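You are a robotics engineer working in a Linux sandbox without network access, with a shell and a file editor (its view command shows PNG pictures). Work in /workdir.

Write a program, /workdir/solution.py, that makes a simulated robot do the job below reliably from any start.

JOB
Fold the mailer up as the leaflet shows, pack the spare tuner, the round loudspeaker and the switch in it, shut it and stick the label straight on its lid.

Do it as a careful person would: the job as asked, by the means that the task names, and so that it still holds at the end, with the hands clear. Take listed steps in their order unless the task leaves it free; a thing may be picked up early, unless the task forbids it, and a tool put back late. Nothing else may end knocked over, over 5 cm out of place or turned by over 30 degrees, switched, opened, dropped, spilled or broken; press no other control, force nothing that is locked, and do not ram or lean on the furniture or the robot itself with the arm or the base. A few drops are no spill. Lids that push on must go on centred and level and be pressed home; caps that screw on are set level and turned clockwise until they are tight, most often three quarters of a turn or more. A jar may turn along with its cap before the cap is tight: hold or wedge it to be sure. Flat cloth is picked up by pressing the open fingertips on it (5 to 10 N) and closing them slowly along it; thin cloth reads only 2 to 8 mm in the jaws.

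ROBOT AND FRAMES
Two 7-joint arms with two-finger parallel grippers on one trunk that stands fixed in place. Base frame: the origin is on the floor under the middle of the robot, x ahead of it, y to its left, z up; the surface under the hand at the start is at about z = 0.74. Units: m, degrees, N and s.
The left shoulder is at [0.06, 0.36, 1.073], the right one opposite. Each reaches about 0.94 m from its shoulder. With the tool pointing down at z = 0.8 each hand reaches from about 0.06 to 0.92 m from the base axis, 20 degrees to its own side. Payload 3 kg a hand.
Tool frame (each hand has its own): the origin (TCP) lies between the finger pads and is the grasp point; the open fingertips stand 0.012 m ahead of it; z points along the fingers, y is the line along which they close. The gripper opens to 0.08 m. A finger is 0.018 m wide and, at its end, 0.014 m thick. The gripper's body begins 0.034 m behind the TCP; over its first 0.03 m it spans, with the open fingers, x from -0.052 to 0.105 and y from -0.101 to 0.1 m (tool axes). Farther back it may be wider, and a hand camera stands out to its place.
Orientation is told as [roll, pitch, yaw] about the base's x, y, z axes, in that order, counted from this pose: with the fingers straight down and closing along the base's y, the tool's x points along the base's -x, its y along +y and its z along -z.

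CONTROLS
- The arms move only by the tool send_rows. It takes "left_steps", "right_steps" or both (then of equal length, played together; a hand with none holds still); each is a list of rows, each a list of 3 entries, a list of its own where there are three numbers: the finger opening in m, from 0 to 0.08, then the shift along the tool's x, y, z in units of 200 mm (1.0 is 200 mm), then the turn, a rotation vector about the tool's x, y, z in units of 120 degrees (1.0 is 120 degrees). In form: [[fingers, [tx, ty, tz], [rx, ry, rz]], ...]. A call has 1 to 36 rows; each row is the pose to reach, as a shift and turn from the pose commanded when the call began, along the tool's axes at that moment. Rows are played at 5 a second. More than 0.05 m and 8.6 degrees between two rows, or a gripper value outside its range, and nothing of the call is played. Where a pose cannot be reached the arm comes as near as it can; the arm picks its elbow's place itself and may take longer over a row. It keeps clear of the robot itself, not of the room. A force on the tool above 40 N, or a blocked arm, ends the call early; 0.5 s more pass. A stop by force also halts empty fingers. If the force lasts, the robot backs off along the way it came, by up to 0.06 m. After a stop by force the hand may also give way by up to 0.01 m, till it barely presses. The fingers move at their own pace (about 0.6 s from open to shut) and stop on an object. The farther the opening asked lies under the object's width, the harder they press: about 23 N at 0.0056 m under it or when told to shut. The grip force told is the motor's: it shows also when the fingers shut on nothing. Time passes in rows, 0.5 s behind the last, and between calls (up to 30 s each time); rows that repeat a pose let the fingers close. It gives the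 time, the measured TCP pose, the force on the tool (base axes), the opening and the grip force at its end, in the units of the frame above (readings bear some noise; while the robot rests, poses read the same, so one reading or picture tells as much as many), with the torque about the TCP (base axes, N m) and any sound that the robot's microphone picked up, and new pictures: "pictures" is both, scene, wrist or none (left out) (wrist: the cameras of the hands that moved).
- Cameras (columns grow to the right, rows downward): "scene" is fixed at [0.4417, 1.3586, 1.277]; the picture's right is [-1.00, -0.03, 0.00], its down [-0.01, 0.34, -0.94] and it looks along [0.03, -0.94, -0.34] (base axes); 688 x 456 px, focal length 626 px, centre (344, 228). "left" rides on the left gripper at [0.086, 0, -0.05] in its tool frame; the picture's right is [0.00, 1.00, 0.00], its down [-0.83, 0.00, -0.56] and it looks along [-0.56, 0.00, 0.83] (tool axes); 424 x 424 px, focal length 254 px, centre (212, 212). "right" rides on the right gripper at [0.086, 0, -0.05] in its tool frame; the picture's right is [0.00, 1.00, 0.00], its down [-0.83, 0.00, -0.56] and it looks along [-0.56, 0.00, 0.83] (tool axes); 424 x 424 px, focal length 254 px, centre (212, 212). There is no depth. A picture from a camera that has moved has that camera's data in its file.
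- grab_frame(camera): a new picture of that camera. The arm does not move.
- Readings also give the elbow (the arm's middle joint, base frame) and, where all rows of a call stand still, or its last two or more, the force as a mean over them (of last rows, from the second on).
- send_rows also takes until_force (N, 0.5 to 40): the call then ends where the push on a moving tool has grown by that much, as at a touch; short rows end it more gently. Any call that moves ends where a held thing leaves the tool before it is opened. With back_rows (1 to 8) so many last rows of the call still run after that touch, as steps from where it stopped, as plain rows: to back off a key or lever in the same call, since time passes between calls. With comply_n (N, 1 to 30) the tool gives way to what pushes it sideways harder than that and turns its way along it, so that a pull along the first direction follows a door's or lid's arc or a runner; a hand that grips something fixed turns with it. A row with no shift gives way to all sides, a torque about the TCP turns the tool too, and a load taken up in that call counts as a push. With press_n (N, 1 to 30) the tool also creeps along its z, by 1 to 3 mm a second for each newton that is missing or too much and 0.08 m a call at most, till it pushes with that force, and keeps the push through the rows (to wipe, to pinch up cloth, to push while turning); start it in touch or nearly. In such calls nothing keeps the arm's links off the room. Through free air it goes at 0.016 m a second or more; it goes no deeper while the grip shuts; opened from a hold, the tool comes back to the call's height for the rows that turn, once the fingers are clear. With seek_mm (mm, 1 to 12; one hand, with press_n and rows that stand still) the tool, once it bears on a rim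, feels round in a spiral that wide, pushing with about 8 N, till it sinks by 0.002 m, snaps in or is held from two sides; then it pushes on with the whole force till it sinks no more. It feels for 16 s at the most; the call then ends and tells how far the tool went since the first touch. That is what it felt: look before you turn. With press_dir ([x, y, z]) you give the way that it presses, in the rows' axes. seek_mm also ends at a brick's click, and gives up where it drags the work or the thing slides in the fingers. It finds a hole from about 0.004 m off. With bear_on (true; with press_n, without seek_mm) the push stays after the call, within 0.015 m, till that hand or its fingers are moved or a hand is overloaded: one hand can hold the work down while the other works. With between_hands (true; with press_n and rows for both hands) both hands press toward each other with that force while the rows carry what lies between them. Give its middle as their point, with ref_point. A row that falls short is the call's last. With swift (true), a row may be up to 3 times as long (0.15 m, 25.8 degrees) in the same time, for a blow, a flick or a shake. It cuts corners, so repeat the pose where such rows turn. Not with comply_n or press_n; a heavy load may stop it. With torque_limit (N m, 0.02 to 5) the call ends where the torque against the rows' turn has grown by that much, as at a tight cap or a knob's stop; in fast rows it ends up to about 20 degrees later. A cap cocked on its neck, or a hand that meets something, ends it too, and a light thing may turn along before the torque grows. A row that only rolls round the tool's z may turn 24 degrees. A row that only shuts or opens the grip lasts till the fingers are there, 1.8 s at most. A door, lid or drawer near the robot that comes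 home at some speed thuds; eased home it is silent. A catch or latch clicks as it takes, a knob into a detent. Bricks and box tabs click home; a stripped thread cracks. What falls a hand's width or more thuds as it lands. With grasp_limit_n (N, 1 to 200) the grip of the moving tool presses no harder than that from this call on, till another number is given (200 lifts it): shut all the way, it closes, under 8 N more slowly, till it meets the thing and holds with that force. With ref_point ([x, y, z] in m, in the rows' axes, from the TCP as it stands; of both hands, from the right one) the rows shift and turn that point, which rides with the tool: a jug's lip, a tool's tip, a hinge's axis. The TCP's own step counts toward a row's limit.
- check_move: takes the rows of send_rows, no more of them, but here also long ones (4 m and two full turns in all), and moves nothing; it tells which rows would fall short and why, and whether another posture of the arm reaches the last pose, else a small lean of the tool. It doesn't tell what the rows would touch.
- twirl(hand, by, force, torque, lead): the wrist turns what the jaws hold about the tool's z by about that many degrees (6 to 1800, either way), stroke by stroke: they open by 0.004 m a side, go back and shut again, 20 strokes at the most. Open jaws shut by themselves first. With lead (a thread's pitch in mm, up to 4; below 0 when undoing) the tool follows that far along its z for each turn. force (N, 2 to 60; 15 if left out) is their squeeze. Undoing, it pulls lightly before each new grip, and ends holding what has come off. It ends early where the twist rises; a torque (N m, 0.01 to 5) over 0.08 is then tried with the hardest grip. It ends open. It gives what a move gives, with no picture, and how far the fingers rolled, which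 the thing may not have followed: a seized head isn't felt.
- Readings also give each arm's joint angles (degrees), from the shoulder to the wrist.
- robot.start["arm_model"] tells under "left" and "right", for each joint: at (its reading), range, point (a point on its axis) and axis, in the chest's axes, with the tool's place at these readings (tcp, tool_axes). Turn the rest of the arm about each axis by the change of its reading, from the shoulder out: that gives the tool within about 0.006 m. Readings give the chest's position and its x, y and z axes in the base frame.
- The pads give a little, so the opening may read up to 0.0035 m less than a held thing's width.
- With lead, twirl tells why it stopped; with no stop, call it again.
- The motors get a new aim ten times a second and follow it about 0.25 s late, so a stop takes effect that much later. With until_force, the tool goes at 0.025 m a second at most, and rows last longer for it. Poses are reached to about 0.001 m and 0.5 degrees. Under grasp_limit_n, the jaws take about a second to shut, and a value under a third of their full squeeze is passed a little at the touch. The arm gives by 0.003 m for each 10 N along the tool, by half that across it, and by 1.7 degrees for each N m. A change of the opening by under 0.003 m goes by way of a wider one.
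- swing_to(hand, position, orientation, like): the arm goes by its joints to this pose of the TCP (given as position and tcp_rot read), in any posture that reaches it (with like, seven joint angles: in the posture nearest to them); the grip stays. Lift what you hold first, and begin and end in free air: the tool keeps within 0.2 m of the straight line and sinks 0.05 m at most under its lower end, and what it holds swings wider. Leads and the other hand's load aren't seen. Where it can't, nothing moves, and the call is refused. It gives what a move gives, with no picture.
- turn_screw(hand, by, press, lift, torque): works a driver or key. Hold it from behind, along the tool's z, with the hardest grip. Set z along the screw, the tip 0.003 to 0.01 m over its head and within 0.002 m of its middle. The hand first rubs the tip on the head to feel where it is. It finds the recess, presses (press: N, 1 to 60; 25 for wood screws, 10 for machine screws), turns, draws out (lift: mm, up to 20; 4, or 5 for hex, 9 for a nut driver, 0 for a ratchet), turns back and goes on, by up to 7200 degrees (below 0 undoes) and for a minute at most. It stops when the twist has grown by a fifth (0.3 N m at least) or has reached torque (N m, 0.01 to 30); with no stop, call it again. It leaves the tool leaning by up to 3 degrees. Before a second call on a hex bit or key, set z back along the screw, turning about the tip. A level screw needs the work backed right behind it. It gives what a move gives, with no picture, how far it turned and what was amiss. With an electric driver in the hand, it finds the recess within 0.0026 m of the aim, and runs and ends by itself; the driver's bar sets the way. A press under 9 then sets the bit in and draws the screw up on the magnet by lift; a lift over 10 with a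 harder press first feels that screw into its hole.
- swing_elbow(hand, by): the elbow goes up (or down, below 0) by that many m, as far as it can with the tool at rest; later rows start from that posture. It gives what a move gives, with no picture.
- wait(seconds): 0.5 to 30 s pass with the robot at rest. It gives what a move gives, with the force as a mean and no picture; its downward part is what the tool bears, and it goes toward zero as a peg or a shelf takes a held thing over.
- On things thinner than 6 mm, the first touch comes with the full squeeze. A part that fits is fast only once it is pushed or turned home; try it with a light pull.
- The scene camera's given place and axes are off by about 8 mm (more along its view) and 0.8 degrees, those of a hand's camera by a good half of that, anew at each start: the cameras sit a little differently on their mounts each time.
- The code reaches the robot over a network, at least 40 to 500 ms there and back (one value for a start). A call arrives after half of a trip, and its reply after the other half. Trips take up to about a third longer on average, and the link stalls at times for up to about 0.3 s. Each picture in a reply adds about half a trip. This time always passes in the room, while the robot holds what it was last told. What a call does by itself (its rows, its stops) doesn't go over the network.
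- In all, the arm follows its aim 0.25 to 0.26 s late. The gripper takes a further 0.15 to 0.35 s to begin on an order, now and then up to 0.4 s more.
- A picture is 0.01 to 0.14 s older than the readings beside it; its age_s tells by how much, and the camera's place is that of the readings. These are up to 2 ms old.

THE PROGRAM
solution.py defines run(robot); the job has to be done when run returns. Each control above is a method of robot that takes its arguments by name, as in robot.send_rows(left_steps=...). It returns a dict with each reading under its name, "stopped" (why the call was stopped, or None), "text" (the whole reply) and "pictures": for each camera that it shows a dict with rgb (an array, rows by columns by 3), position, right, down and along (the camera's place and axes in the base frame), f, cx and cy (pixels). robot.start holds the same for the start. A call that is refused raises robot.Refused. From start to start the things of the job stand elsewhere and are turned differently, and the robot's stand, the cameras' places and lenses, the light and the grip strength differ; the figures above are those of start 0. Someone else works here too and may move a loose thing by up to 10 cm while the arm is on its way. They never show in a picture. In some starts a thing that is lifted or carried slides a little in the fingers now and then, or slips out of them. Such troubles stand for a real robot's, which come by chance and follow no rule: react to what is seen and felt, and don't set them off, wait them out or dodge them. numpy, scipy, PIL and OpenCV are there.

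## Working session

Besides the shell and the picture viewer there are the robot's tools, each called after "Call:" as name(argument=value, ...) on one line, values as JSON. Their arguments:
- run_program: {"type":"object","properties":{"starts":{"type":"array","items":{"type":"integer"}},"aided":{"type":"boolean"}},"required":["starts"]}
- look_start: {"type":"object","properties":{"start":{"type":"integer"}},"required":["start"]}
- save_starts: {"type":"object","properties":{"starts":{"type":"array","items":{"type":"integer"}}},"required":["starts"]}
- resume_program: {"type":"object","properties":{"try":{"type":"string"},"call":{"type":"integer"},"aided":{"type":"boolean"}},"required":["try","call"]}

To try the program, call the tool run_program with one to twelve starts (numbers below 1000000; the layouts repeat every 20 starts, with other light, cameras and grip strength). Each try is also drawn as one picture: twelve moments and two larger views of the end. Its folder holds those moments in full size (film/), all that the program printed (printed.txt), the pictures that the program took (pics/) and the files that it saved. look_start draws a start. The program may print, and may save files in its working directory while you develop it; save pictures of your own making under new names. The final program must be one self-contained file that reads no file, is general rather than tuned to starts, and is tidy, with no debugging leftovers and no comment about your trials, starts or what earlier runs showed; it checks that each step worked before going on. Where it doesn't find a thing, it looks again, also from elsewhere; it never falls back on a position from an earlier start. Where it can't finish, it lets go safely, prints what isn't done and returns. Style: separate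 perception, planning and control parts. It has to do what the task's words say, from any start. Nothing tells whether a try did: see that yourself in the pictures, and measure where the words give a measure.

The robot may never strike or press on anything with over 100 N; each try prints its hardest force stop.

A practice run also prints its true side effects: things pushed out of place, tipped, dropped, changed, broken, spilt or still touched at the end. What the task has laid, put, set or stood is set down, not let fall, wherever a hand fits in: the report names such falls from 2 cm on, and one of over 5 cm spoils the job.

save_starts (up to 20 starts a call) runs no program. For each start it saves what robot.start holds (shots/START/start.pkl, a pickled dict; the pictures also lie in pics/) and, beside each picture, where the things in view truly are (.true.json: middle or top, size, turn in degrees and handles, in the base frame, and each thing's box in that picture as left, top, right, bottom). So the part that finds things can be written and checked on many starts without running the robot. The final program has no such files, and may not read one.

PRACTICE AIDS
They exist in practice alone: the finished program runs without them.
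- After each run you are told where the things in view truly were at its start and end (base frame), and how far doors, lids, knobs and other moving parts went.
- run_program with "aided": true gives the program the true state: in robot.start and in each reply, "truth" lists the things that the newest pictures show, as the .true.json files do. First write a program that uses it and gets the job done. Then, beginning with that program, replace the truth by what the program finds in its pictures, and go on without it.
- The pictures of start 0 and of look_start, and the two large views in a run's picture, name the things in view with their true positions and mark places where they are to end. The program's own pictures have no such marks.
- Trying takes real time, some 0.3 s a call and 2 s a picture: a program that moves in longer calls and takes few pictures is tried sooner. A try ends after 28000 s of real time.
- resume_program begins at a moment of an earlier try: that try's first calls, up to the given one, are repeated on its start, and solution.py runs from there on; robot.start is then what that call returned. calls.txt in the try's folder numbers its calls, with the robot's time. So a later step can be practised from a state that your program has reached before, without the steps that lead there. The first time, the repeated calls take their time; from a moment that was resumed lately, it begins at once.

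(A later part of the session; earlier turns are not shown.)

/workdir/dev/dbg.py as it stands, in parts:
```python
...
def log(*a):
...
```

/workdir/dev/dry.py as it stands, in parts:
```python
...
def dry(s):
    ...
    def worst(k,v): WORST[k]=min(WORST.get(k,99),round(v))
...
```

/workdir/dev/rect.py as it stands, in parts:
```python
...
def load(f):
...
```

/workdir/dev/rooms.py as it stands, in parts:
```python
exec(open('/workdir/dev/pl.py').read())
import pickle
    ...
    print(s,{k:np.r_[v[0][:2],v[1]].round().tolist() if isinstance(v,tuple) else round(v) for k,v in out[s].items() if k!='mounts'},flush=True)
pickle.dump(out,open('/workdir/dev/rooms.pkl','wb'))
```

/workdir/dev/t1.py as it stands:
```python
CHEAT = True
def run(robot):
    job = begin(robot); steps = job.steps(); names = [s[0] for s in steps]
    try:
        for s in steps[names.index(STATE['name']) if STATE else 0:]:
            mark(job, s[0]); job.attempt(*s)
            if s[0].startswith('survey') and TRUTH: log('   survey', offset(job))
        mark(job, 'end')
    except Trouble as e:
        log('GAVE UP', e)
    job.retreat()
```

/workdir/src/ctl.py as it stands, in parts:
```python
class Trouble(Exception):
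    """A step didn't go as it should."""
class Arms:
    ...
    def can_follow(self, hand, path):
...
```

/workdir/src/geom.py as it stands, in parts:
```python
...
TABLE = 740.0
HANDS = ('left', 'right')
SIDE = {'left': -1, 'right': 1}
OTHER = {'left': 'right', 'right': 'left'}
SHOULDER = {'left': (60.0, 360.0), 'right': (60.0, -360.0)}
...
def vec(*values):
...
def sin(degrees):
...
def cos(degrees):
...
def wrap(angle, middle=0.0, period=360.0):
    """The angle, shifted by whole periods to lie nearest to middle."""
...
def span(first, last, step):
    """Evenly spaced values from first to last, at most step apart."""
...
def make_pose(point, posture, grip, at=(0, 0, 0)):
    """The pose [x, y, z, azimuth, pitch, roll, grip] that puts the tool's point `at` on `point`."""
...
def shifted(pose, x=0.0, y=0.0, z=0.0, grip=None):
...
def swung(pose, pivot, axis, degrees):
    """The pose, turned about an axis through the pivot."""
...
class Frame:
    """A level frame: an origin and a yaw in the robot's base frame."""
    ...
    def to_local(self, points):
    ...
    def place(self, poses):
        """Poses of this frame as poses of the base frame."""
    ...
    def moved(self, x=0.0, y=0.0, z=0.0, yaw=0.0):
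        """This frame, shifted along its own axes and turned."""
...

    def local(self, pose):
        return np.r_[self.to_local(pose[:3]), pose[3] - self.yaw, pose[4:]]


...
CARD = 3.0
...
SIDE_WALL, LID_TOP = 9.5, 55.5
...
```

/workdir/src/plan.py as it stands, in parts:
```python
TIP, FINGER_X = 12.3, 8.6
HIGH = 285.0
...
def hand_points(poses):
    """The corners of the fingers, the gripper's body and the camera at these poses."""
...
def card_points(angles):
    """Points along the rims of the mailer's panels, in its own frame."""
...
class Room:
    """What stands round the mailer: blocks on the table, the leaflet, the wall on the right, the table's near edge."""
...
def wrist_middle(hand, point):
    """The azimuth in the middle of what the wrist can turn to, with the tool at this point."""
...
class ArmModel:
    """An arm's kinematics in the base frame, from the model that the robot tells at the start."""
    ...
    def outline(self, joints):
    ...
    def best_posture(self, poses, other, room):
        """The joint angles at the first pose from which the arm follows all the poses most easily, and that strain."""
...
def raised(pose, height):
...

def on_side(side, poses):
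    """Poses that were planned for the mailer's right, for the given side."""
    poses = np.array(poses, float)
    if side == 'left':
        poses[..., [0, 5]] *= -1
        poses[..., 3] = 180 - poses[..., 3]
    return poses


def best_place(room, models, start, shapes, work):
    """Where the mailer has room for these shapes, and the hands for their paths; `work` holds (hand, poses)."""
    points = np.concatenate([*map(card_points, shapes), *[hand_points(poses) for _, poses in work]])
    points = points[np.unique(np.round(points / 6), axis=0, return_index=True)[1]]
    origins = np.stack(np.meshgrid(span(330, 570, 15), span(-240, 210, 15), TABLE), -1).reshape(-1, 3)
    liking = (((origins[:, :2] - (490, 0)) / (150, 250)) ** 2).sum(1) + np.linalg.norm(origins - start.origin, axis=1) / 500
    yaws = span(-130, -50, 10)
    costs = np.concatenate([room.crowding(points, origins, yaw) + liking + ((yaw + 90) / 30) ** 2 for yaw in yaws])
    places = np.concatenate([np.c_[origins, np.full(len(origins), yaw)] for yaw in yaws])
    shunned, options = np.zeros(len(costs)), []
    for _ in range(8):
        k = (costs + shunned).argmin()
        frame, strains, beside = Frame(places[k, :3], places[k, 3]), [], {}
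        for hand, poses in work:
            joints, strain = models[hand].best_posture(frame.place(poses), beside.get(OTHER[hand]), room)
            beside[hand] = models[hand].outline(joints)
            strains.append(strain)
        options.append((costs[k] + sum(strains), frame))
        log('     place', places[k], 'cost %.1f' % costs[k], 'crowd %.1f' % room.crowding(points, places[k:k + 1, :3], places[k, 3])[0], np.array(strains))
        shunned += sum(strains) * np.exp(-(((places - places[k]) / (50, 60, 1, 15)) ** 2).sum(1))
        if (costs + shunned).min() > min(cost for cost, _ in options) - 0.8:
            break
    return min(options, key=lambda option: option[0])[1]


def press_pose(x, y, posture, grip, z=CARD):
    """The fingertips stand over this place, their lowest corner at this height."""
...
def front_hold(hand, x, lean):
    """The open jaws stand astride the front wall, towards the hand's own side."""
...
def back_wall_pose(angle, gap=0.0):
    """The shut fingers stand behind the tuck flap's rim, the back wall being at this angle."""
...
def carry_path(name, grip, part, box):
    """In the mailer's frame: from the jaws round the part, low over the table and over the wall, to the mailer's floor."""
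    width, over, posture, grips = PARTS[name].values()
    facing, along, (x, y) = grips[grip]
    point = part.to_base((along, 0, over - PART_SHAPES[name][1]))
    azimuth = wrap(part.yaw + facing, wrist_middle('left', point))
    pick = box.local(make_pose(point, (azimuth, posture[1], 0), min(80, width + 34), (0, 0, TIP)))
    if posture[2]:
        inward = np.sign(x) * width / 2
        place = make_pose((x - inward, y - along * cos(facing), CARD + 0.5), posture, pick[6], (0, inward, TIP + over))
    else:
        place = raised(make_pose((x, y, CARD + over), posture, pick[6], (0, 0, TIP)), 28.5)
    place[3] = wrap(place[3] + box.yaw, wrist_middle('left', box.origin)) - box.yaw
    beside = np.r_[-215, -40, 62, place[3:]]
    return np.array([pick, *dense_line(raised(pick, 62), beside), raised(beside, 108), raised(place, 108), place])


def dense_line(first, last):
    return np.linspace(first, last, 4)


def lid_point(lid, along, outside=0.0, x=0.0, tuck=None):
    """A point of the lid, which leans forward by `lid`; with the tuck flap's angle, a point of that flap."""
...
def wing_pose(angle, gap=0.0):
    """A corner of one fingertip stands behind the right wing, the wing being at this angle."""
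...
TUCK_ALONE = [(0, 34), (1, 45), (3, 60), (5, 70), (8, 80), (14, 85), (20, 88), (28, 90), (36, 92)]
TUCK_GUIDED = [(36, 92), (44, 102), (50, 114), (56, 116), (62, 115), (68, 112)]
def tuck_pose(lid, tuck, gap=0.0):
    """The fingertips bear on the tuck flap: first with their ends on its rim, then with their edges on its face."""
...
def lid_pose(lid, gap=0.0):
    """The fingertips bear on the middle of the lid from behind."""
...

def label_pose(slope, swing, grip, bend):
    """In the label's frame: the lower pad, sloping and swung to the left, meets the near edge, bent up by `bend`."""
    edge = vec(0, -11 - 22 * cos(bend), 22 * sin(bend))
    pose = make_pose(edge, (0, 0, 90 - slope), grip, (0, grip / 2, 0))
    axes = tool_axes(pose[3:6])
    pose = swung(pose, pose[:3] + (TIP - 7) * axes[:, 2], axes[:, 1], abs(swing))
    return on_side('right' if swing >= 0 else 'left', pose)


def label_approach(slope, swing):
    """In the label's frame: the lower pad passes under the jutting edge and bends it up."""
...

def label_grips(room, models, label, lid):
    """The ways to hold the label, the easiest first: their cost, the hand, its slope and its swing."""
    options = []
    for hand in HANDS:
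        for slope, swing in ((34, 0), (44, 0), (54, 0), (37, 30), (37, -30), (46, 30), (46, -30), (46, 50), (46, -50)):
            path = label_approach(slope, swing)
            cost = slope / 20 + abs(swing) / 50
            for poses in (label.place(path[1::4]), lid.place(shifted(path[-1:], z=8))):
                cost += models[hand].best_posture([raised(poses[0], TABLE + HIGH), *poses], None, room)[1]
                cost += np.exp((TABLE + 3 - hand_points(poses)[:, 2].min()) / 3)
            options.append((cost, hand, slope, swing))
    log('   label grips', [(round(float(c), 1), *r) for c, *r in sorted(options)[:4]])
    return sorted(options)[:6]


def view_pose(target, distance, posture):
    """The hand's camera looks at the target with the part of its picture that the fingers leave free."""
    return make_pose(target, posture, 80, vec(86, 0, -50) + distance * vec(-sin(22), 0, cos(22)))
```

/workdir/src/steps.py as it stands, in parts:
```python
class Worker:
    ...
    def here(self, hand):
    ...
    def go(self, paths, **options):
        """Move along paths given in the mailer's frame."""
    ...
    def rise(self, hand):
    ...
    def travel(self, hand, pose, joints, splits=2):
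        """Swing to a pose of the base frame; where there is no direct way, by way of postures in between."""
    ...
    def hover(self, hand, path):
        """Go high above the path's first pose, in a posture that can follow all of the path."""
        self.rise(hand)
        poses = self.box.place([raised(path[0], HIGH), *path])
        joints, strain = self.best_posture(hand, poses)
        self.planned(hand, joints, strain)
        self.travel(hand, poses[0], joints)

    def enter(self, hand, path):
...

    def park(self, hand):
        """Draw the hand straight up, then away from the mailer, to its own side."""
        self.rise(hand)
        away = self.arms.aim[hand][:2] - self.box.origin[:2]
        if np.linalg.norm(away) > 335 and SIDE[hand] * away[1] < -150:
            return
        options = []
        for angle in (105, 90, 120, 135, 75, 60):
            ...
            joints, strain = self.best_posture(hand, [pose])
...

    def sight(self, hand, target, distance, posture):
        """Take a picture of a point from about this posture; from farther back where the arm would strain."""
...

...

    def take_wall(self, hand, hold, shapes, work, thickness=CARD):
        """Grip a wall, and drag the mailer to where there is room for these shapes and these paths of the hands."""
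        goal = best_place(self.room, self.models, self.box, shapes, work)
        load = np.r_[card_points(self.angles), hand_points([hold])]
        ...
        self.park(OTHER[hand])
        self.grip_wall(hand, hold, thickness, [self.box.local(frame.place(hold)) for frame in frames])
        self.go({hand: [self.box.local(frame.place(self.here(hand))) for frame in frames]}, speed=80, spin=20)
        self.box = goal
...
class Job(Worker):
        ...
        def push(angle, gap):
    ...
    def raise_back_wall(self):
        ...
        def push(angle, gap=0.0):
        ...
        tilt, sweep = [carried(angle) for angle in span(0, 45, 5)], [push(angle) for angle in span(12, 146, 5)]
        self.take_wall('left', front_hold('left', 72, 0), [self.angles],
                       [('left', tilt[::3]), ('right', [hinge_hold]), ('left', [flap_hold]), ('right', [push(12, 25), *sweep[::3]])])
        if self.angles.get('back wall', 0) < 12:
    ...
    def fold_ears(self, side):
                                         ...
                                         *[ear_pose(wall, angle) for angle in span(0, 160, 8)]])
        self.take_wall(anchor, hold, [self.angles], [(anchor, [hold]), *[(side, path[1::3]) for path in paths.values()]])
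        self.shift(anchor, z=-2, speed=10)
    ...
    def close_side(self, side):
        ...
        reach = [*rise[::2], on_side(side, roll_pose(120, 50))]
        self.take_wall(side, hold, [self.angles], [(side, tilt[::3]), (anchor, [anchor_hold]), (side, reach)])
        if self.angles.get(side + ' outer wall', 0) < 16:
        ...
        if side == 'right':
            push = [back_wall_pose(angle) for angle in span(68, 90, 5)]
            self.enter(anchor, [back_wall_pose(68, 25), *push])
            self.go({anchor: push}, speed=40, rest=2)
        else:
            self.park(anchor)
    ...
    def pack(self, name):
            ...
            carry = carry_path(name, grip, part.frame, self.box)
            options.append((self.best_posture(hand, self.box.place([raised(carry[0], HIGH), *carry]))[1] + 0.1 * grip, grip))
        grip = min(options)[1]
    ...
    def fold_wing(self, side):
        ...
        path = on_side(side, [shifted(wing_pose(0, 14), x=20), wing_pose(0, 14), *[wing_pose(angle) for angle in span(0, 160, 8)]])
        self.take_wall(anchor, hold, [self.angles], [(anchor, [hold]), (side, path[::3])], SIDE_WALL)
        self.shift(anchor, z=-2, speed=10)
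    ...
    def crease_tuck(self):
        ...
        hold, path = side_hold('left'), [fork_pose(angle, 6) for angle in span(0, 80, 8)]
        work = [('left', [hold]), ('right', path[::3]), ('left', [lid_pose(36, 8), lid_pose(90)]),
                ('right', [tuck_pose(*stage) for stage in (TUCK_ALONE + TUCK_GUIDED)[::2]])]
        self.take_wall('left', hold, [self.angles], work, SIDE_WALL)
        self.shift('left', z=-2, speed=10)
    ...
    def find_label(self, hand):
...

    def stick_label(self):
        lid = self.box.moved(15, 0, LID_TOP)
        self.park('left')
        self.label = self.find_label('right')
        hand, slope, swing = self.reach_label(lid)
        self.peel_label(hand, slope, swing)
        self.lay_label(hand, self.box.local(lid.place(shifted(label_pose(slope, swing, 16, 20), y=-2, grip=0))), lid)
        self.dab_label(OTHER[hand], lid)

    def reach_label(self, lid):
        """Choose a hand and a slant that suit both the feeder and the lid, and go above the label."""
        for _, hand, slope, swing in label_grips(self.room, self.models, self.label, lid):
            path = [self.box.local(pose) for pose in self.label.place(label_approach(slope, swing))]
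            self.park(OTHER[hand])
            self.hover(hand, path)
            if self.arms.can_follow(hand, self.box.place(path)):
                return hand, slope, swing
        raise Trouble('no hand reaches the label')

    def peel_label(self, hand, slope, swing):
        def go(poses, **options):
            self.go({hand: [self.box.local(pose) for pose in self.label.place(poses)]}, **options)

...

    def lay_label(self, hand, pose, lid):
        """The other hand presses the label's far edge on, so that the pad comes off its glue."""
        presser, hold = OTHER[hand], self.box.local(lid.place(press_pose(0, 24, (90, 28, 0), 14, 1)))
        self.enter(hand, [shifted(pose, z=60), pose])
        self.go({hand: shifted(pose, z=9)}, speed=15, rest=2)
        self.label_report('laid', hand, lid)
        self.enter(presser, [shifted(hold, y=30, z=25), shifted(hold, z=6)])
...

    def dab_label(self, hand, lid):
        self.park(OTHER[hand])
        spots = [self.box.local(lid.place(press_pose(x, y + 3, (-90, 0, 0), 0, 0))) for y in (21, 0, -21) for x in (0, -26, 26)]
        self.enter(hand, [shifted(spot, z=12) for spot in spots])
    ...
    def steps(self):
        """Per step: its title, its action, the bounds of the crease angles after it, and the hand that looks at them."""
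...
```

```bash
cd /workdir && python - <<'E'
p=open('src/plan.py').read()
p=p.replace('''and the hands for their paths; `work` holds (hand, poses)."""
    points = np.concatenate([*map(card_points, shapes), *[hand_points(poses) for _, poses in work]])''','''and the hands for each stage of their work: {hand: poses}."""
    points = np.concatenate([*map(card_points, shapes), *[hand_points(poses) for stage in work for poses in stage.values()]])''')
p=p.replace('''        frame, strains, beside = Frame(places[k, :3], places[k, 3]), [], {}
        for hand, poses in work:
            joints, strain = models[hand].best_posture(frame.place(poses), beside.get(OTHER[hand]), room)
            beside[hand] = models[hand].outline(joints)
            strains.append(strain)
''','''        frame, strains = Frame(places[k, :3], places[k, 3]), []
        for stage in work:
            beside = None
            for hand, poses in stage.items():
                joints, strain = models[hand].best_posture(frame.place(poses), beside, room)
                beside = models[hand].outline(joints)
                strains.append(strain)
''')
p=p.replace("def best_place(room, models, start, shapes, work):","def best_place(room, models, start, angles, work):").replace("[*map(card_points, shapes), *[hand","[card_points(angles), *[hand").replace("Where the mailer has room for these shapes, and the hands","Where there is room for the mailer, and for the hands")
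p=p.replace("and for the hands for each stage","and for each stage").replace("of their work","of the hands' work")
open('src/plan.py','w').write(p)
s=open('src/steps.py').read()
s=s.replace("def take_wall(self, hand, hold, shapes, work, thickness=CARD):","def take_wall(self, hand, hold, work, thickness=CARD):").replace("room for these shapes and these paths of the hands.","room for the work that follows.").replace("self.box, shapes, work)","self.box, self.angles, work)")
s=s.replace("""front_hold('left', 72, 0), [self.angles],
                       [('left', tilt[::3]), ('right', [hinge_hold]), ('left', [flap_hold]), ('right', [push(12, 25), *sweep[::3]])])""","""front_hold('left', 72, 0), [{'left': tilt[::3], 'right': [hinge_hold]},
                                                           {'left': [flap_hold], 'right': [push(12, 25), *sweep[::3]]}])""")
s=s.replace("[self.angles], [(anchor, [hold]), *[(side, path[1::3]) for path in paths.values()]])","[{anchor: [hold], side: path[1::3]} for path in paths.values()])")
s=s.replace("[self.angles], [(side, tilt[::3]), (anchor, [anchor_hold]), (side, reach)])","[{side: tilt[::3]}, {anchor: [anchor_hold], side: reach}])")
s=s.replace("[self.angles], [(anchor, [hold]), (side, path[::3])], SIDE_WALL)","[{anchor: [hold], side: path[::3]}], SIDE_WALL)")
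s=s.replace("""[('left', [hold]), ('right', path[::3]), ('left', [lid_pose(36, 8), lid_pose(90)]),
                ('right', [tuck_pose(*stage) for stage in (TUCK_ALONE + TUCK_GUIDED)[::2]])]""","""[{'left': [hold], 'right': path[::3]}, {'left': [lid_pose(36, 8), lid_pose(90)]},
                {'right': [tuck_pose(*stage) for stage in (TUCK_ALONE + TUCK_GUIDED)[::2]]}]""").replace("hold, [self.angles], work,","hold, work,")
open('src/steps.py','w').write(s)
E
python dev/build.py dev/t1.py; export OMP_NUM_THREADS=1 OPENBLAS_NUM_THREADS=1; (python dev/dry.py 0 1 2 3 4 5 6 7 8 9 > /tmp/d1.txt 2>&1 & python dev/dry.py 10 11 12 13 14 15 16 17 18 19 > /tmp/d2.txt 2>&1; wait); cat /tmp/d1.txt /tmp/d2.txt | grep -v "strain shut left\|strain lay_label left\|shut:apart': [89].}\|lifter [a-z]* 0 -90 \[0\.[0-2 ]\|raise the front wall \[[^{]*$\| s$" | sed 's/ \+/ /g' | cut -c1-190
```

```text
start 0
 lifter right 40 -90 [ 1.9 0.3 38.9 0.9 39.5]
 raise the back wall [390, 30, -110] {'take_wall:l:room': 4}
 fold the right ears [390, 135, -80] {'locate:l:limit': 1} 
 strain fold_ears right 6.3 [0.1 0.2 0.2 0.8 0.2 0. 4.4 0.2 0. ]
 fold the right wing [450, 135, -110] {'fold_wing:r:limit': 1, 'locate:r:limit': -25} 
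 strain fold_wing right 13.1 [ 0. 1.4 0.2 0. 0. 0.2 10.5 0.3 0.5]
 stick the label on [555, 135, -90] {'peel_label:apart': 93, 'lay_label:apart': 58} 
 label grips [(4.7, 'left', 44, 0), (4.9, 'left', 54, 0), (5.1, 'left', 34, 0), (5.8, 'left', 46, 30)] 
 strain reach_label left 11.2 [0. 0. 8.7 0. 0.3 0.5 1.5 0.2 0. ] 
 strain lay_label right 46.0 [ 1.6 6.2 21.9 0. 0. 7. 1.2 0. 7.9]
start 1
 stick the label on [570, 120, -90] {'lay_label:apart': 59} 
 label grips [(3.3, 'right', 34, 0), (4.5, 'right', 46, -30), (4.7, 'right', 44, 0), (5.3, 'right', 46, 30)] 
start 2
 lifter right 0 -90 [13.9 14.2 14.5 14.8 15.1] 
 strain raise_front_wall right 3.6 [0.6 0. 1.8 0. 0. 0.2 0.7 0.3 0. ] 
 strain raise_front_wall right 3.9 [2.3 0.1 0.6 0.4 0. 0. 0.4 0. 0. ]
 fold the right ears [480, 15, -100] 
 strain fold_ears right 4.0 [0.2 0.7 0.2 0.3 0.1 0. 2.1 0.2 0. ]
 close the right side [540, 45, -100] {'close_side:l:room': -7}
 stick the label on [525, 15, -110] {'lay_label:apart': 57} 
 label grips [(6.0, 'left', 46, 30), (6.7, 'left', 37, 30), (8.4, 'left', 46, 50), (9.6, 'left', 54, 0)] 
 strain reach_label left 3.7 [0. 0. 0.5 0. 1. 0.6 1.4 0.2 0. ] 
 strain lay_label right 22.2 [ 0. 0. 22. 0. 0. 0. 0.1 0.1 0. ]
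start 3
 fold the right wing [465, 30, -110] {'locate:r:limit': -6} 
 strain fold_wing right 5.2 [2.6 0.9 0.2 1.1 0. 0. 0. 0.2 0.1]
 stick the label on [570, 30, -90] {'lay_label:apart': 57} 
 label grips [(5.8, 'right', 54, 0), (7.0, 'right', 46, 50), (7.9, 'left', 34, 0), (8.4, 'left', 44, 0)] 
 strain reach_label right 3.0 [2.1 0.1 0. 0. 0.3 0. 0.3 0.1 0. ] 
start 4
 lifter left -40 -90 [2.4 6. 1.6 6.6 2.2] 
 strain raise_front_wall left 3.3 [1.3 0.1 1.5 0. 0. 0.1 0. 0.3 0. ]
 fold the right ears [525, 90, -90] 
 strain fold_ears right 3.5 [0. 0.1 0.2 0.5 0. 0.1 2.4 0.2 0. ]
 close the right side [555, -15, -80] {'close_side:l:room': 1}
 stick the label on [495, 105, -90] {'lay_label:apart': 59} 
 label grips [(3.3, 'left', 34, 0), (3.5, 'left', 44, 0), (4.0, 'left', 54, 0), (7.7, 'left', 46, -30)] 
 strain reach_label left 4.1 [0. 0. 2.7 0. 0.3 0.1 0.8 0.2 0. ] 
 strain lay_label right 21.5 [ 0. 0.2 20.8 0. 0. 0.2 0.2 0.1 0. ]
start 5
 stick the label on [570, 60, -90] {'lay_label:apart': 57} 
 label grips [(4.5, 'right', 46, 30), (4.6, 'right', 37, 30), (5.0, 'right', 54, 0), (5.1, 'right', 46, -30)] 
start 6
 fold the right ears [480, 30, -100] 
 strain fold_ears right 3.1 [1.5 0. 0.2 0.5 0.4 0.2 0. 0.2 0. ]
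 close the right side [525, -15, -80] {'close_side:l:room': -13}
 pack the tuner [495, -15, -90] 
 strain pack left 3.4 [2.3 0.1 0. 0. 0.4 0.3 0. 0.3 0. ]
 stick the label on [495, 45, -90] {'lay_label:apart': 57} 
 label grips [(4.6, 'right', 54, 0), (5.8, 'right', 44, 0), (7.1, 'right', 46, -50), (9.5, 'left', 46, 50)] 
start 7
 stick the label on [570, 120, -90] {'lay_label:apart': 58} 
 label grips [(4.1, 'right', 44, 0), (4.8, 'right', 54, 0), (5.6, 'right', 34, 0), (6.0, 'right', 46, 30)] 
start 8
 raise the front wall [352, -84, 297] {'raise_front_wall:r:limit': 3} 
 lifter right 0 -90 [0.4 0.5 7. 1.1 7.6] 
 strain raise_front_wall right 6.6 [2.2 0. 1.8 0. 0. 1. 1.3 0.3 0. ] 
 strain raise_front_wall right 7.7 [3.5 0.5 0.6 0. 0. 0. 2.5 0.3 0.3]
 fold the right wing [480, 0, -110] {'locate:r:limit': -4} 
 strain fold_wing right 6.7 [1.4 2.1 0.2 1.3 0. 0. 0. 0.2 1.4]
 stick the label on [570, 30, -90] {'lay_label:apart': 59} 
 label grips [(3.8, 'right', 34, 0), (5.3, 'right', 46, -30), (6.0, 'right', 44, 0), (7.3, 'right', 54, 0)] 
start 9
 lifter right 40 -90 [0.8 0.6 2.6 1.2 3.2]
 stick the label on [555, 0, -110] {'lay_label:apart': 58} 
 label grips [(5.4, 'right', 44, 0), (5.9, 'left', 46, 30), (6.1, 'left', 37, 30), (7.2, 'left', 44, 0)] 
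 strain reach_label right 3.1 [2.6 0.1 0. 0. 0.3 0. 0.1 0.1 0. ] 
start 10
 lifter right -40 90 [ 76. 115.2 3. 6.5 1.2] 
 strain raise_front_wall right 3.4 [0.3 0.4 0.5 0. 0.2 0. 1.6 0.3 0.1]
 stick the label on [465, 75, -90] {'lay_label:apart': 59} 
 label grips [(3.7, 'right', 34, 0), (5.0, 'right', 44, 0), (5.1, 'right', 46, -30), (6.4, 'right', 37, -30)] 
start 11
 strain raise_front_wall right 5.6 [0. 0.1 4.8 0.1 0. 0.1 0.4 0.2 0. ]
 raise the back wall [510, 165, -130] 
 strain raise_back_wall right 5.2 [0. 1.5 0.6 0. 0.5 1.9 0.6 0.1 0. ]
 fold the right ears [510, 210, -80] 
 strain fold_ears right 4.3 [0. 0. 0.2 1.2 0.3 0.4 1.9 0.1 0. ]
 fold the right wing [510, 105, -120] {'locate:r:limit': -34} 
 strain fold_wing right 17.1 [ 0. 1. 0.2 0. 0. 0.2 15.1 0.3 0.2]
 stick the label on [570, 105, -100] {'lay_label:apart': 59} 
 label grips [(2.7, 'right', 34, 0), (2.9, 'left', 34, 0), (3.1, 'left', 44, 0), (3.1, 'right', 44, 0)] 
start 12
 lifter left 0 -90 [13.9 14.2 14.5 14.8 15.1]
 pack the loudspeaker [495, 60, -90] 
 strain pack left 3.2 [2.3 0.1 0. 0. 0.3 0.1 0. 0.3 0. ]
 pack the tuner [495, 60, -90] 
 strain pack left 3.7 [2.7 0.1 0. 0. 0.4 0.2 0. 0.3 0. ]
 pack the switch [495, 60, -90] {'pack:l:limit': -2} 
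 strain pack left 10.9 [9.6 0.2 0. 0. 0.3 0.4 0. 0.3 0. ]
 fold the right wing [510, 135, -100] 
 strain take_wall left 3.2 [0.6 0.7 0. 0. 0. 0. 1.4 0.3 0.1]
 stick the label on [510, 150, -80] {'lay_label:apart': 57, 'lay_label:r:limit': -9, 'dab_label:r:limit': -9} 
 label grips [(8.4, 'left', 54, 0), (8.4, 'left', 44, 0), (8.9, 'left', 34, 0), (10.9, 'left', 46, 30)] 
 strain reach_label left 8.9 [0. 0. 3.1 0. 0.3 1. 4.3 0.2 0. ] 
 strain lay_label right 41.4 [ 0.4 7.3 22.2 0. 0.1 5.2 1.8 0. 4.4]
start 13
 stick the label on [570, 120, -90] {'lay_label:apart': 57} 
 label grips [(4.3, 'right', 46, -30), (5.6, 'right', 37, -30), (7.3, 'right', 46, -50), (8.2, 'right', 34, 0)] 
start 14
 stick the label on [495, 30, -110] {'lay_label:apart': 57} 
 label grips [(3.9, 'right', 46, -30), (4.0, 'right', 37, -30), (4.3, 'right', 54, 0), (5.7, 'right', 44, 0)] 
start 15
 crease the tuck flap [495, 180, -90] 
 strain take_wall left 3.4 [1.2 0.5 0. 0. 0. 0. 1.2 0.4 0.2]
 stick the label on [495, 180, -90] {'lay_label:apart': 57} 
 label grips [(6.1, 'right', 46, -30), (8.7, 'right', 37, -30), (16.4, 'left', 46, 50), (18.0, 'right', 54, 0)] 
 strain reach_label right 3.3 [0.1 0. 0. 2.1 1. 0. 0. 0.1 0. ] 
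start 16
 crease the tuck flap [570, 120, -80] 
 strain crease_tuck right 3.0 [1.2 0.2 0.6 0. 0. 0.1 0.2 0.1 0.6]
 stick the label on [570, 120, -80] {'lay_label:apart': 57} 
 label grips [(7.9, 'right', 46, -50), (9.7, 'right', 46, 30), (10.0, 'right', 46, 50), (11.8, 'left', 46, 30)] 
 strain reach_label right 5.6 [1.9 0. 0. 0.2 3.3 0. 0.1 0. 0. ] 
start 17
 lifter right 40 90 [12.4 44.8 2.3 1. 1.2]
 fold the right ears [390, 60, -80] 
 strain fold_ears right 3.6 [0.2 0.1 0.2 0.2 0. 0. 2.6 0.2 0. ]
 stick the label on [570, 135, -90] {'lay_label:apart': 57, 'lay_label:r:limit': -6, 'dab_label:r:limit': 0} 
 label grips [(8.3, 'left', 46, 30), (10.1, 'left', 46, 50), (12.4, 'left', 37, 30), (13.7, 'left', 54, 0)] 
 strain reach_label left 5.1 [0. 0. 0.4 0. 1. 1. 2.4 0.2 0. ] 
 strain lay_label right 50.3 [ 1.1 6.3 22.1 0. 0. 7.9 1.3 0.1 11.5]
start 18
 stick the label on [570, 75, -90] {'lay_label:apart': 57} 
 label grips [(4.3, 'right', 46, 30), (4.3, 'right', 37, 30), (4.9, 'left', 34, 0), (4.9, 'left', 44, 0)] 
start 19
 stick the label on [570, 120, -90] {'lay_label:r:limit': -4, 'lay_label:apart': 59} 
 label grips [(4.1, 'left', 34, 0), (4.4, 'left', 44, 0), (5.1, 'left', 54, 0), (5.9, 'right', 46, 30)] 
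 strain reach_label left 3.6 [0. 0. 1.3 0. 0.3 0.7 1.2 0.2 0. ] 
 strain lay_label right 45.5 [ 1.5 7.1 19.6 0. 0. 7. 1.1 0.1 9.2]
```

```bash
cd /workdir && cat > /tmp/w.py <<'E'
exec(open('/workdir/dev/pl.py').read())
import pickle
R=pickle.load(open('/workdir/dev/rooms.pkl','rb')); log=print
st=pickle.load(open('/workdir/shots/0/start.pkl','rb')); m=ArmModel(st,'right')
path=np.array([shifted(wing_pose(0, 14), x=20), wing_pose(0, 14), *[wing_pose(angle) for angle in span(0, 160, 8)]])
for wall in(-588,-900):
  room=Room(wall)
  for pl in((450,135,-110),(505,-5,-90),(510,135,-90),(570,135,-90),(510,135,-70)):
    f=Frame((*pl[:2],740),pl[2])
    for P in(path[::3],[raised(path[0],HIGH),*path],[raised(path[0],200),*path]):
        q,s=m.best_posture(f.place(P),None,room); print(wall,pl,q.round(),round(s,1),m.worst.round(1))
E
python /tmp/w.py | sed 's/ \+/ /g' | head -21
```

```text
-588 (450, 135, -110) [ 0. 32. 22. 114. -138. -17. 94.] 1.7 [0.4 1. 0. 0. 0. 0. 0.2 0.1 0.1]
-588 (450, 135, -110) [-46. -19. 77. 136. 67. 37. -82.] 12.9 [ 0. 1.4 0. 0. 0. 0.2 10.5 0.3 0.5]
-588 (450, 135, -110) [ 9. 23. 14. 112. -142. -27. 105.] 3.1 [1.9 0.9 0. 0. 0. 0. 0.2 0.1 0. ]
-588 (505, -5, -90) [ 58. 36. -47. 117. 78. 56. -124.] 4.8 [0. 0.7 0. 0. 0. 0. 3.7 0.1 0.2]
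-588 (505, -5, -90) [ 61. 13. -51. 117. 52. 56. -104.] 6.3 [0. 1.2 0. 0. 0. 0. 4.9 0.2 0.1]
-588 (505, -5, -90) [ 57. 23. -47. 119. 64. 54. -115.] 6.3 [0. 1.1 0. 0. 0. 0. 4.9 0.2 0.1]
-588 (510, 135, -90) [-23. 50. 52. 112. -21. 21. -54.] 4.2 [0. 0. 0. 0.9 0. 0.1 3.1 0.1 0. ]
-588 (510, 135, -90) [-33. 36. 67. 111. -8. 36. -55.] 5.9 [0. 0. 0. 1.2 0. 0.1 4.4 0.2 0. ]
-588 (510, 135, -90) [-28. 42. 59. 113. -14. 28. -55.] 5.6 [0. 0. 0. 1.1 0. 0.1 4.2 0.1 0. ]
-588 (570, 135, -90) [-19. 57. 51. 99. -21. 29. -56.] 2.7 [0. 0. 0. 0.6 0. 0.2 1.7 0.1 0. ]
-588 (570, 135, -90) [-26. 44. 62. 97. -14. 43. -54.] 3.4 [0. 0. 0. 1. 0. 0.2 2.1 0.2 0. ]
-588 (570, 135, -90) [-25. 52. 59. 99. -22. 36. -53.] 3.3 [0. 0. 0. 1.3 0. 0.2 1.6 0.1 0. ]
-588 (510, 135, -70) [-14. 62. 54. 87. -20. 44. -73.] 1.7 [0. 0. 0. 0.3 0. 0.3 1. 0.1 0. ]
-588 (510, 135, -70) [-19. 53. 65. 84. -18. 58. -67.] 2.1 [0. 0. 0. 0.5 0. 0.4 1. 0.2 0. ]
-588 (510, 135, -70) [-16. 56. 58. 88. -18. 50. -71.] 2.0 [0. 0. 0. 0.3 0. 0.3 1.2 0.1 0. ]
-900 (450, 135, -110) [ 0. 32. 22. 114. -138. -17. 94.] 1.7 [0.4 1. 0. 0. 0. 0. 0.2 0.1 0.1]
-900 (450, 135, -110) [-63. 46. 94. 137. -56. 29. 3.] 4.8 [3.9 0.5 0. 0. 0. 0. 0. 0.2 0. ]
-900 (450, 135, -110) [ 9. 23. 14. 112. -142. -27. 105.] 3.1 [1.9 0.9 0. 0. 0. 0. 0.2 0.1 0. ]
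-900 (505, -5, -90) [-56. 70. 71. 119. -57. 38. -42.] 1.1 [0. 0.3 0. 0. 0. 0.5 0. 0.2 0.1]
-900 (505, -5, -90) [-63. 63. 90. 118. -44. 51. -42.] 1.2 [0. 0.5 0. 0. 0. 0.5 0. 0.2 0. ]
-900 (505, -5, -90) [-60. 65. 80. 120. -50. 43. -43.] 1.2 [0. 0.5 0. 0. 0. 0.5 0. 0.2 0. ]
```

```bash
cd /workdir && python - <<'E'
p=open('src/plan.py').read()
p=p.replace("best_posture(frame.place(poses), beside, room)","best_posture(from_above(frame.place(poses)), beside, room)")
p=p.replace("    for _ in range(8):\n        k = (costs + shunned)","    for _ in range(12):\n        k = (costs + shunned)")
p=p.replace("min(cost for cost, _ in options) - 0.8:","min(cost for cost, _ in options) - 0.6 * len(strains):")
p=p.replace("def on_side(",'''def from_above(poses):
    return np.array([raised(poses[0], TABLE + HIGH), *poses])


def on_side(''')
a=p.index("def label_grips"); b=p.index("def view_pose")
p=p[:a]+'''def label_work(hand, slope, swing):
    """In the mailer's frame: where one hand lays the label on the lid, and where the other presses it on."""
    return {hand: [LABEL_PLACE.place(shifted(label_pose(slope, swing, 16, 20), y=-2, grip=0))],
            OTHER[hand]: [LABEL_PLACE.place(press_pose(0, 24, (90, 28, 0), 14, 1))]}


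def label_grips(room, models, label, box):
    """The ways to hold the label, the easiest first: the hand, its slope and its swing."""
    options = []
    for hand in HANDS:
        for slope, swing in ((34, 0), (44, 0), (54, 0), (37, 30), (37, -30), (46, 30), (46, -30), (46, 50), (46, -50)):
            paths = [(hand, label.place(label_approach(slope, swing)[1::4]))]
            paths += [(worker, box.place(shifted(poses, z=8))) for worker, poses in label_work(hand, slope, swing).items()]
            cost = slope / 20 + abs(swing) / 50 + (hand == 'left')
            for worker, poses in paths:
                cost += models[worker].best_posture(from_above(poses), None, room)[1]
                cost += np.exp((TABLE + 3 - hand_points(poses)[:, 2].min()) / 3)
            options.append((cost, hand, slope, swing))
    log('   label grips', [(round(float(c), 1), *r) for c, *r in sorted(options)[:3]])
    return [option[1:] for option in sorted(options)[:6]]


'''+p[b:]
p=p.replace("def label_pose(","LABEL_PLACE = Frame((15, 0, LID_TOP), 0)\n\n\ndef label_pose(")
open('src/plan.py','w').write(p)
s=open('src/steps.py').read()
s=s.replace("poses = self.box.place([raised(path[0], HIGH), *path])","poses = from_above(self.box.place(path))")
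s=s.replace("self.box.place([raised(carry[0], HIGH), *carry])","from_above(self.box.place(carry))")
a=s.index("    def park("); b=s.index("    def sight(")
s=s[:a]+'''    def park(self, hand, beside=None):
        """Draw the hand straight up, then away from the mailer, and from where the other arm is going to be."""
        self.rise(hand)
        away = self.arms.aim[hand][:2] - self.box.origin[:2]
        if beside is None and np.linalg.norm(away) > 335 and SIDE[hand] * away[1] < -150:
            return
        other, options = self.models[OTHER[hand]].outline(self.arms.joints(OTHER[hand])), []
        other = other if beside is None else np.r_[other, beside]
        points = [self.box.origin + (350 * cos(angle), -SIDE[hand] * 350 * sin(angle), HIGH + 30) for angle in (105, 90, 120, 70)]
        for point in (*points, vec(300, -SIDE[hand] * 430, 1200), vec(550, -SIDE[hand] * 430, 1250)):
            pose = np.r_[point, wrist_middle(hand, point) - 45 * SIDE[hand], 0, 0, 80]
            joints, strain = self.models[hand].best_posture([pose], other, self.room)
            options.append((strain, pose, joints))
            if strain < 1:
                break
        self.travel(hand, *min(options, key=lambda option: option[0])[1:])

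'''+s[b:]
s=s.replace('''        self.take_wall(side, hold, [{side: tilt[::3]}, {anchor: [anchor_hold], side: reach}])
''','''        upright = [back_wall_pose(68, 25), *[back_wall_pose(angle) for angle in span(68, 90, 5)]]
        work = [{side: tilt[::3]}, {anchor: [anchor_hold], side: reach}, {anchor: upright[::3]}]
        self.take_wall(side, hold, work if side == 'right' else work[:2])
''')
s=s.replace('''            push = [back_wall_pose(angle) for angle in span(68, 90, 5)]
            self.enter(anchor, [back_wall_pose(68, 25), *push])
            self.go({anchor: push}, speed=40, rest=2)
''','''            self.enter(anchor, upright)
            self.go({anchor: upright[1:]}, speed=40, rest=2)
''')
s=s.replace('''        self.take_wall('left', hold, work, SIDE_WALL)
''','''        grip = label_grips(self.room, self.models, self.label, Frame((480, 0, TABLE), -90))[0]
        self.take_wall('left', hold, work + [{hand: poses} for hand, poses in label_work(*grip).items()], SIDE_WALL)
''')
a=s.index("    def stick_label("); b=s.index("    def peel_label(")
s=s[:a]+'''    def stick_label(self):
        self.park('left')
        self.label = self.find_label('right')
        hand, slope, swing = self.reach_label()
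        self.peel_label(hand, slope, swing)
        self.lay_label(hand, label_work(hand, slope, swing))
        self.dab_label(OTHER[hand])

    def reach_label(self):
        """Choose a hand and a slant that suit both the feeder and the lid, and go above the label."""
        for hand, slope, swing in label_grips(self.room, self.models, self.label, self.box):
            path = self.label.place(label_approach(slope, swing))
            model = self.models[hand]
            self.park(OTHER[hand], model.outline(model.best_posture(from_above(path), None, self.room)[0]))
            self.hover(hand, self.box.local(path))
            if self.arms.can_follow(hand, path):
                return hand, slope, swing
        raise Trouble('no hand reaches the label')

'''+s[b:]
s=s.replace("self.go({hand: [self.box.local(pose) for pose in self.label.place(poses)]}, **options)","self.go({hand: self.box.local(self.label.place(poses))}, **options)")
s=s.replace("def lay_label(self, hand, pose, lid):","def lay_label(self, hand, work):").replace("presser, hold = OTHER[hand], self.box.local(lid.place(press_pose(0, 24, (90, 28, 0), 14, 1)))","presser = OTHER[hand]\n        (pose,), (hold,) = work[hand], work[presser]")
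s=s.replace("def dab_label(self, hand, lid):","def dab_label(self, hand):").replace("self.box.local(lid.place(press_pose(x, y + 3, (-90, 0, 0), 0, 0)))","LABEL_PLACE.place(press_pose(x, y + 3, (-90, 0, 0), 0, 0))")
s=s.replace(", hand, lid)",", hand, self.box.moved(*LABEL_PLACE.origin))")
s=s.replace("[self.box.local(frame.place(hold)) for frame in frames]","self.box.local([frame.place(hold) for frame in frames])").replace("[self.box.local(frame.place(self.here(hand))) for frame in frames]","self.box.local([frame.place(self.here(hand)) for frame in frames])")
open('src/steps.py','w').write(s)
g=open('src/geom.py').read()
g=g.replace('''    def local(self, pose):
        return np.r_[self.to_local(pose[:3]), pose[3] - self.yaw, pose[4:]]
''','''    def local(self, poses):
        poses = np.array(poses, float)
        poses[..., :3] = self.to_local(poses[..., :3])
        poses[..., 3] -= self.yaw
        return poses
''')
open('src/geom.py','w').write(g)
E
cat > dev/dryall.sh <<'E'
cd /workdir; export OMP_NUM_THREADS=1 OPENBLAS_NUM_THREADS=1
(python dev/dry.py 0 1 2 3 4 5 6 7 8 9 > /tmp/d1.txt 2>&1 & python dev/dry.py 10 11 12 13 14 15 16 17 18 19 > /tmp/d2.txt 2>&1; wait)
cat /tmp/d1.txt /tmp/d2.txt | grep -v "strain shut left\|strain lay_label [a-z]* 2[0-4]\|shut:apart': [89].}\|lifter\|raise_front_wall\|raise the front wall \[[^{]*$\| s$\|strain .* [34]\.[0-9] \[\|\] *$.x" | sed "s/ \+/ /g; s/'lay_label:apart': 5[0-9]//" | grep -v "^ [a-z ]* \[[-0-9, ]*\] *\({}\)\? *$" | cut -c1-150
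E
python dev/build.py dev/t1.py; sh dev/dryall.sh
```

```text
start 0
 raise the back wall [405, 45, -120] {'take_wall:l:room': 4}
 fold the right wing [495, 45, -60] {'sight:l:limit': 0}
 label grips [(6.0, 'left', 44, 0), (6.0, 'left', 54, 0), (6.4, 'left', 34, 0)]
 label grips [(6.0, 'left', 44, 0), (6.1, 'left', 54, 0), (6.3, 'left', 34, 0)] 
start 1
 label grips [(3.5, 'right', 34, 0), (4.9, 'right', 46, 30), (4.9, 'right', 44, 0)]
 label grips [(3.6, 'right', 34, 0), (4.3, 'right', 46, -30), (4.4, 'right', 37, -30)] 
start 2
 label grips [(8.8, 'left', 46, 30), (10.6, 'left', 54, 0), (10.6, 'left', 46, 50)]
 label grips [(6.9, 'left', 46, 30), (7.2, 'left', 37, 30), (9.5, 'left', 46, 50)] 
start 3
 label grips [(6.0, 'right', 54, 0), (6.8, 'right', 46, 50), (9.2, 'left', 34, 0)]
 label grips [(6.0, 'right', 54, 0), (7.0, 'right', 46, 50), (9.2, 'left', 34, 0)] 
start 4
 fold the left ears [465, 15, -80] {'take_wall:r:room': 5}
 label grips [(4.6, 'left', 34, 0), (4.7, 'left', 44, 0), (5.1, 'left', 54, 0)]
 label grips [(4.8, 'left', 34, 0), (5.0, 'left', 44, 0), (5.4, 'left', 54, 0)] 
start 5
 label grips [(4.6, 'right', 46, 30), (4.7, 'right', 37, 30), (5.3, 'right', 54, 0)]
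 label grips [(4.8, 'right', 46, 30), (4.9, 'right', 37, 30), (5.1, 'right', 46, -30)] 
start 6
 label grips [(4.8, 'right', 54, 0), (6.0, 'right', 44, 0), (6.9, 'right', 46, -50)]
 label grips [(4.8, 'right', 54, 0), (6.0, 'right', 44, 0), (7.3, 'right', 46, -50)] 
start 7
 label grips [(4.2, 'right', 44, 0), (4.9, 'right', 54, 0), (5.6, 'right', 46, 30)]
 label grips [(4.2, 'right', 44, 0), (4.9, 'right', 54, 0), (5.7, 'right', 34, 0)] 
start 8
 label grips [(4.0, 'right', 34, 0), (6.3, 'right', 44, 0), (7.3, 'right', 46, -30)]
 label grips [(4.4, 'right', 34, 0), (4.8, 'right', 46, -30), (4.9, 'right', 37, -30)] 
start 9
 label grips [(5.6, 'right', 44, 0), (6.8, 'right', 46, 50), (8.2, 'right', 54, 0)]
 label grips [(5.7, 'right', 44, 0), (8.3, 'right', 54, 0), (10.2, 'right', 34, 0)] 
start 10
 label grips [(3.8, 'right', 34, 0), (5.2, 'right', 44, 0), (7.0, 'right', 46, -50)]
 label grips [(3.9, 'right', 34, 0), (5.2, 'right', 44, 0), (5.2, 'right', 46, -30)] 
start 11
 strain raise_back_wall right 7.5 [0. 3. 0.7 0. 0.4 2.6 0.7 0.1 0.1]
 fold the right wing [495, 15, -70] {'sight:l:limit': -10}
 label grips [(2.9, 'right', 34, 0), (3.4, 'right', 44, 0), (3.9, 'right', 54, 0)]
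 label grips [(2.9, 'right', 34, 0), (3.3, 'right', 44, 0), (3.7, 'right', 54, 0)] 
start 12
 pack the switch [480, 0, -90] {'pack:l:limit': -2} 
 strain pack left 11.1 [9.6 0.2 0. 0. 0.3 0.6 0. 0.3 0. ]
 label grips [(8.8, 'left', 46, 30), (9.6, 'left', 54, 0), (9.7, 'left', 44, 0)]
 label grips [(7.0, 'left', 46, 30), (7.1, 'left', 37, 30), (9.9, 'left', 44, 0)] 
start 13
 label grips [(7.1, 'right', 46, -50), (7.4, 'right', 46, -30), (8.3, 'right', 34, 0)] 
 label grips [(5.0, 'right', 46, -30), (6.7, 'right', 46, -50), (8.3, 'right', 34, 0)] 
start 14
 label grips [(4.5, 'right', 54, 0), (5.9, 'right', 44, 0), (6.6, 'right', 46, 50)]
 label grips [(4.2, 'right', 46, -30), (4.2, 'right', 37, -30), (4.6, 'right', 54, 0)] 
start 15
 label grips [(8.0, 'right', 46, 50), (10.4, 'right', 46, -30), (18.0, 'right', 54, 0)]
 label grips [(7.9, 'right', 46, -30), (8.4, 'right', 46, 50), (14.7, 'right', 37, -30)] 
start 16
 label grips [(8.4, 'right', 46, -50), (8.4, 'right', 46, 50), (9.7, 'right', 46, 30)] 
 label grips [(8.0, 'right', 46, -50), (9.9, 'right', 46, 30), (10.1, 'right', 46, 50)] 
 strain reach_label right 5.6 [1.9 0. 0. 0.2 3.3 0. 0.1 0. 0. ] 
start 17
 label grips [(10.1, 'left', 46, 30), (12.3, 'left', 46, 50), (13.4, 'right', 46, 30)]
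 label grips [(8.5, 'left', 46, 30), (8.9, 'left', 37, 30), (11.3, 'left', 46, 50)] 
 strain reach_label left 5.4 [0. 0. 0.8 0. 1. 1. 2.4 0.2 0. ] 
start 18
 label grips [(4.3, 'right', 37, 30), (4.3, 'right', 46, 30), (5.6, 'right', 54, 0)]
 label grips [(4.9, 'right', 46, -30), (4.9, 'right', 46, 30), (5.0, 'right', 37, 30)] 
start 19
 label grips [(5.4, 'left', 34, 0), (5.5, 'right', 46, 30), (5.7, 'left', 44, 0)]
 label grips [(5.4, 'left', 34, 0), (5.6, 'right', 46, 30), (5.7, 'left', 44, 0)] 
```

```bash
cd /workdir && python - <<'E'
p=open('src/plan.py').read()
p=p.replace('''    pick = box.local(make_pose(point, (azimuth, posture[1], 0), min(80, width + 34), (0, 0, TIP)))
''','''    pick = make_pose(point, (azimuth, posture[1], 0), min(80, width + 34), (0, 0, TIP))
    away = np.r_[point[:2] - SHOULDER['left'], 0]
    distance = np.linalg.norm(away)
    pick = swung(pick, point, np.cross((0, 0, 1), away) / distance, np.clip((305 - distance) / 5, 0, 8))
    pick[3] = wrap(pick[3], azimuth)
    pick = box.local(pick)
''')
p=p.replace("*dense_line(raised(pick, 62), beside)","*np.linspace(raised(pick, 62), beside, 4)")
p=p.replace('''def dense_line(first, last):
    return np.linspace(first, last, 4)


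''','')
open('src/plan.py','w').write(p)
E
python dev/build.py dev/t1.py; N=12 python dev/dry.py 12 | grep -i pack
```

```text
  pack the switch [480, 0, -90]  
   strain pack left 4.6 [3.2 0.1 0.  0.  0.4 0.6 0.  0.3 0. ]
```

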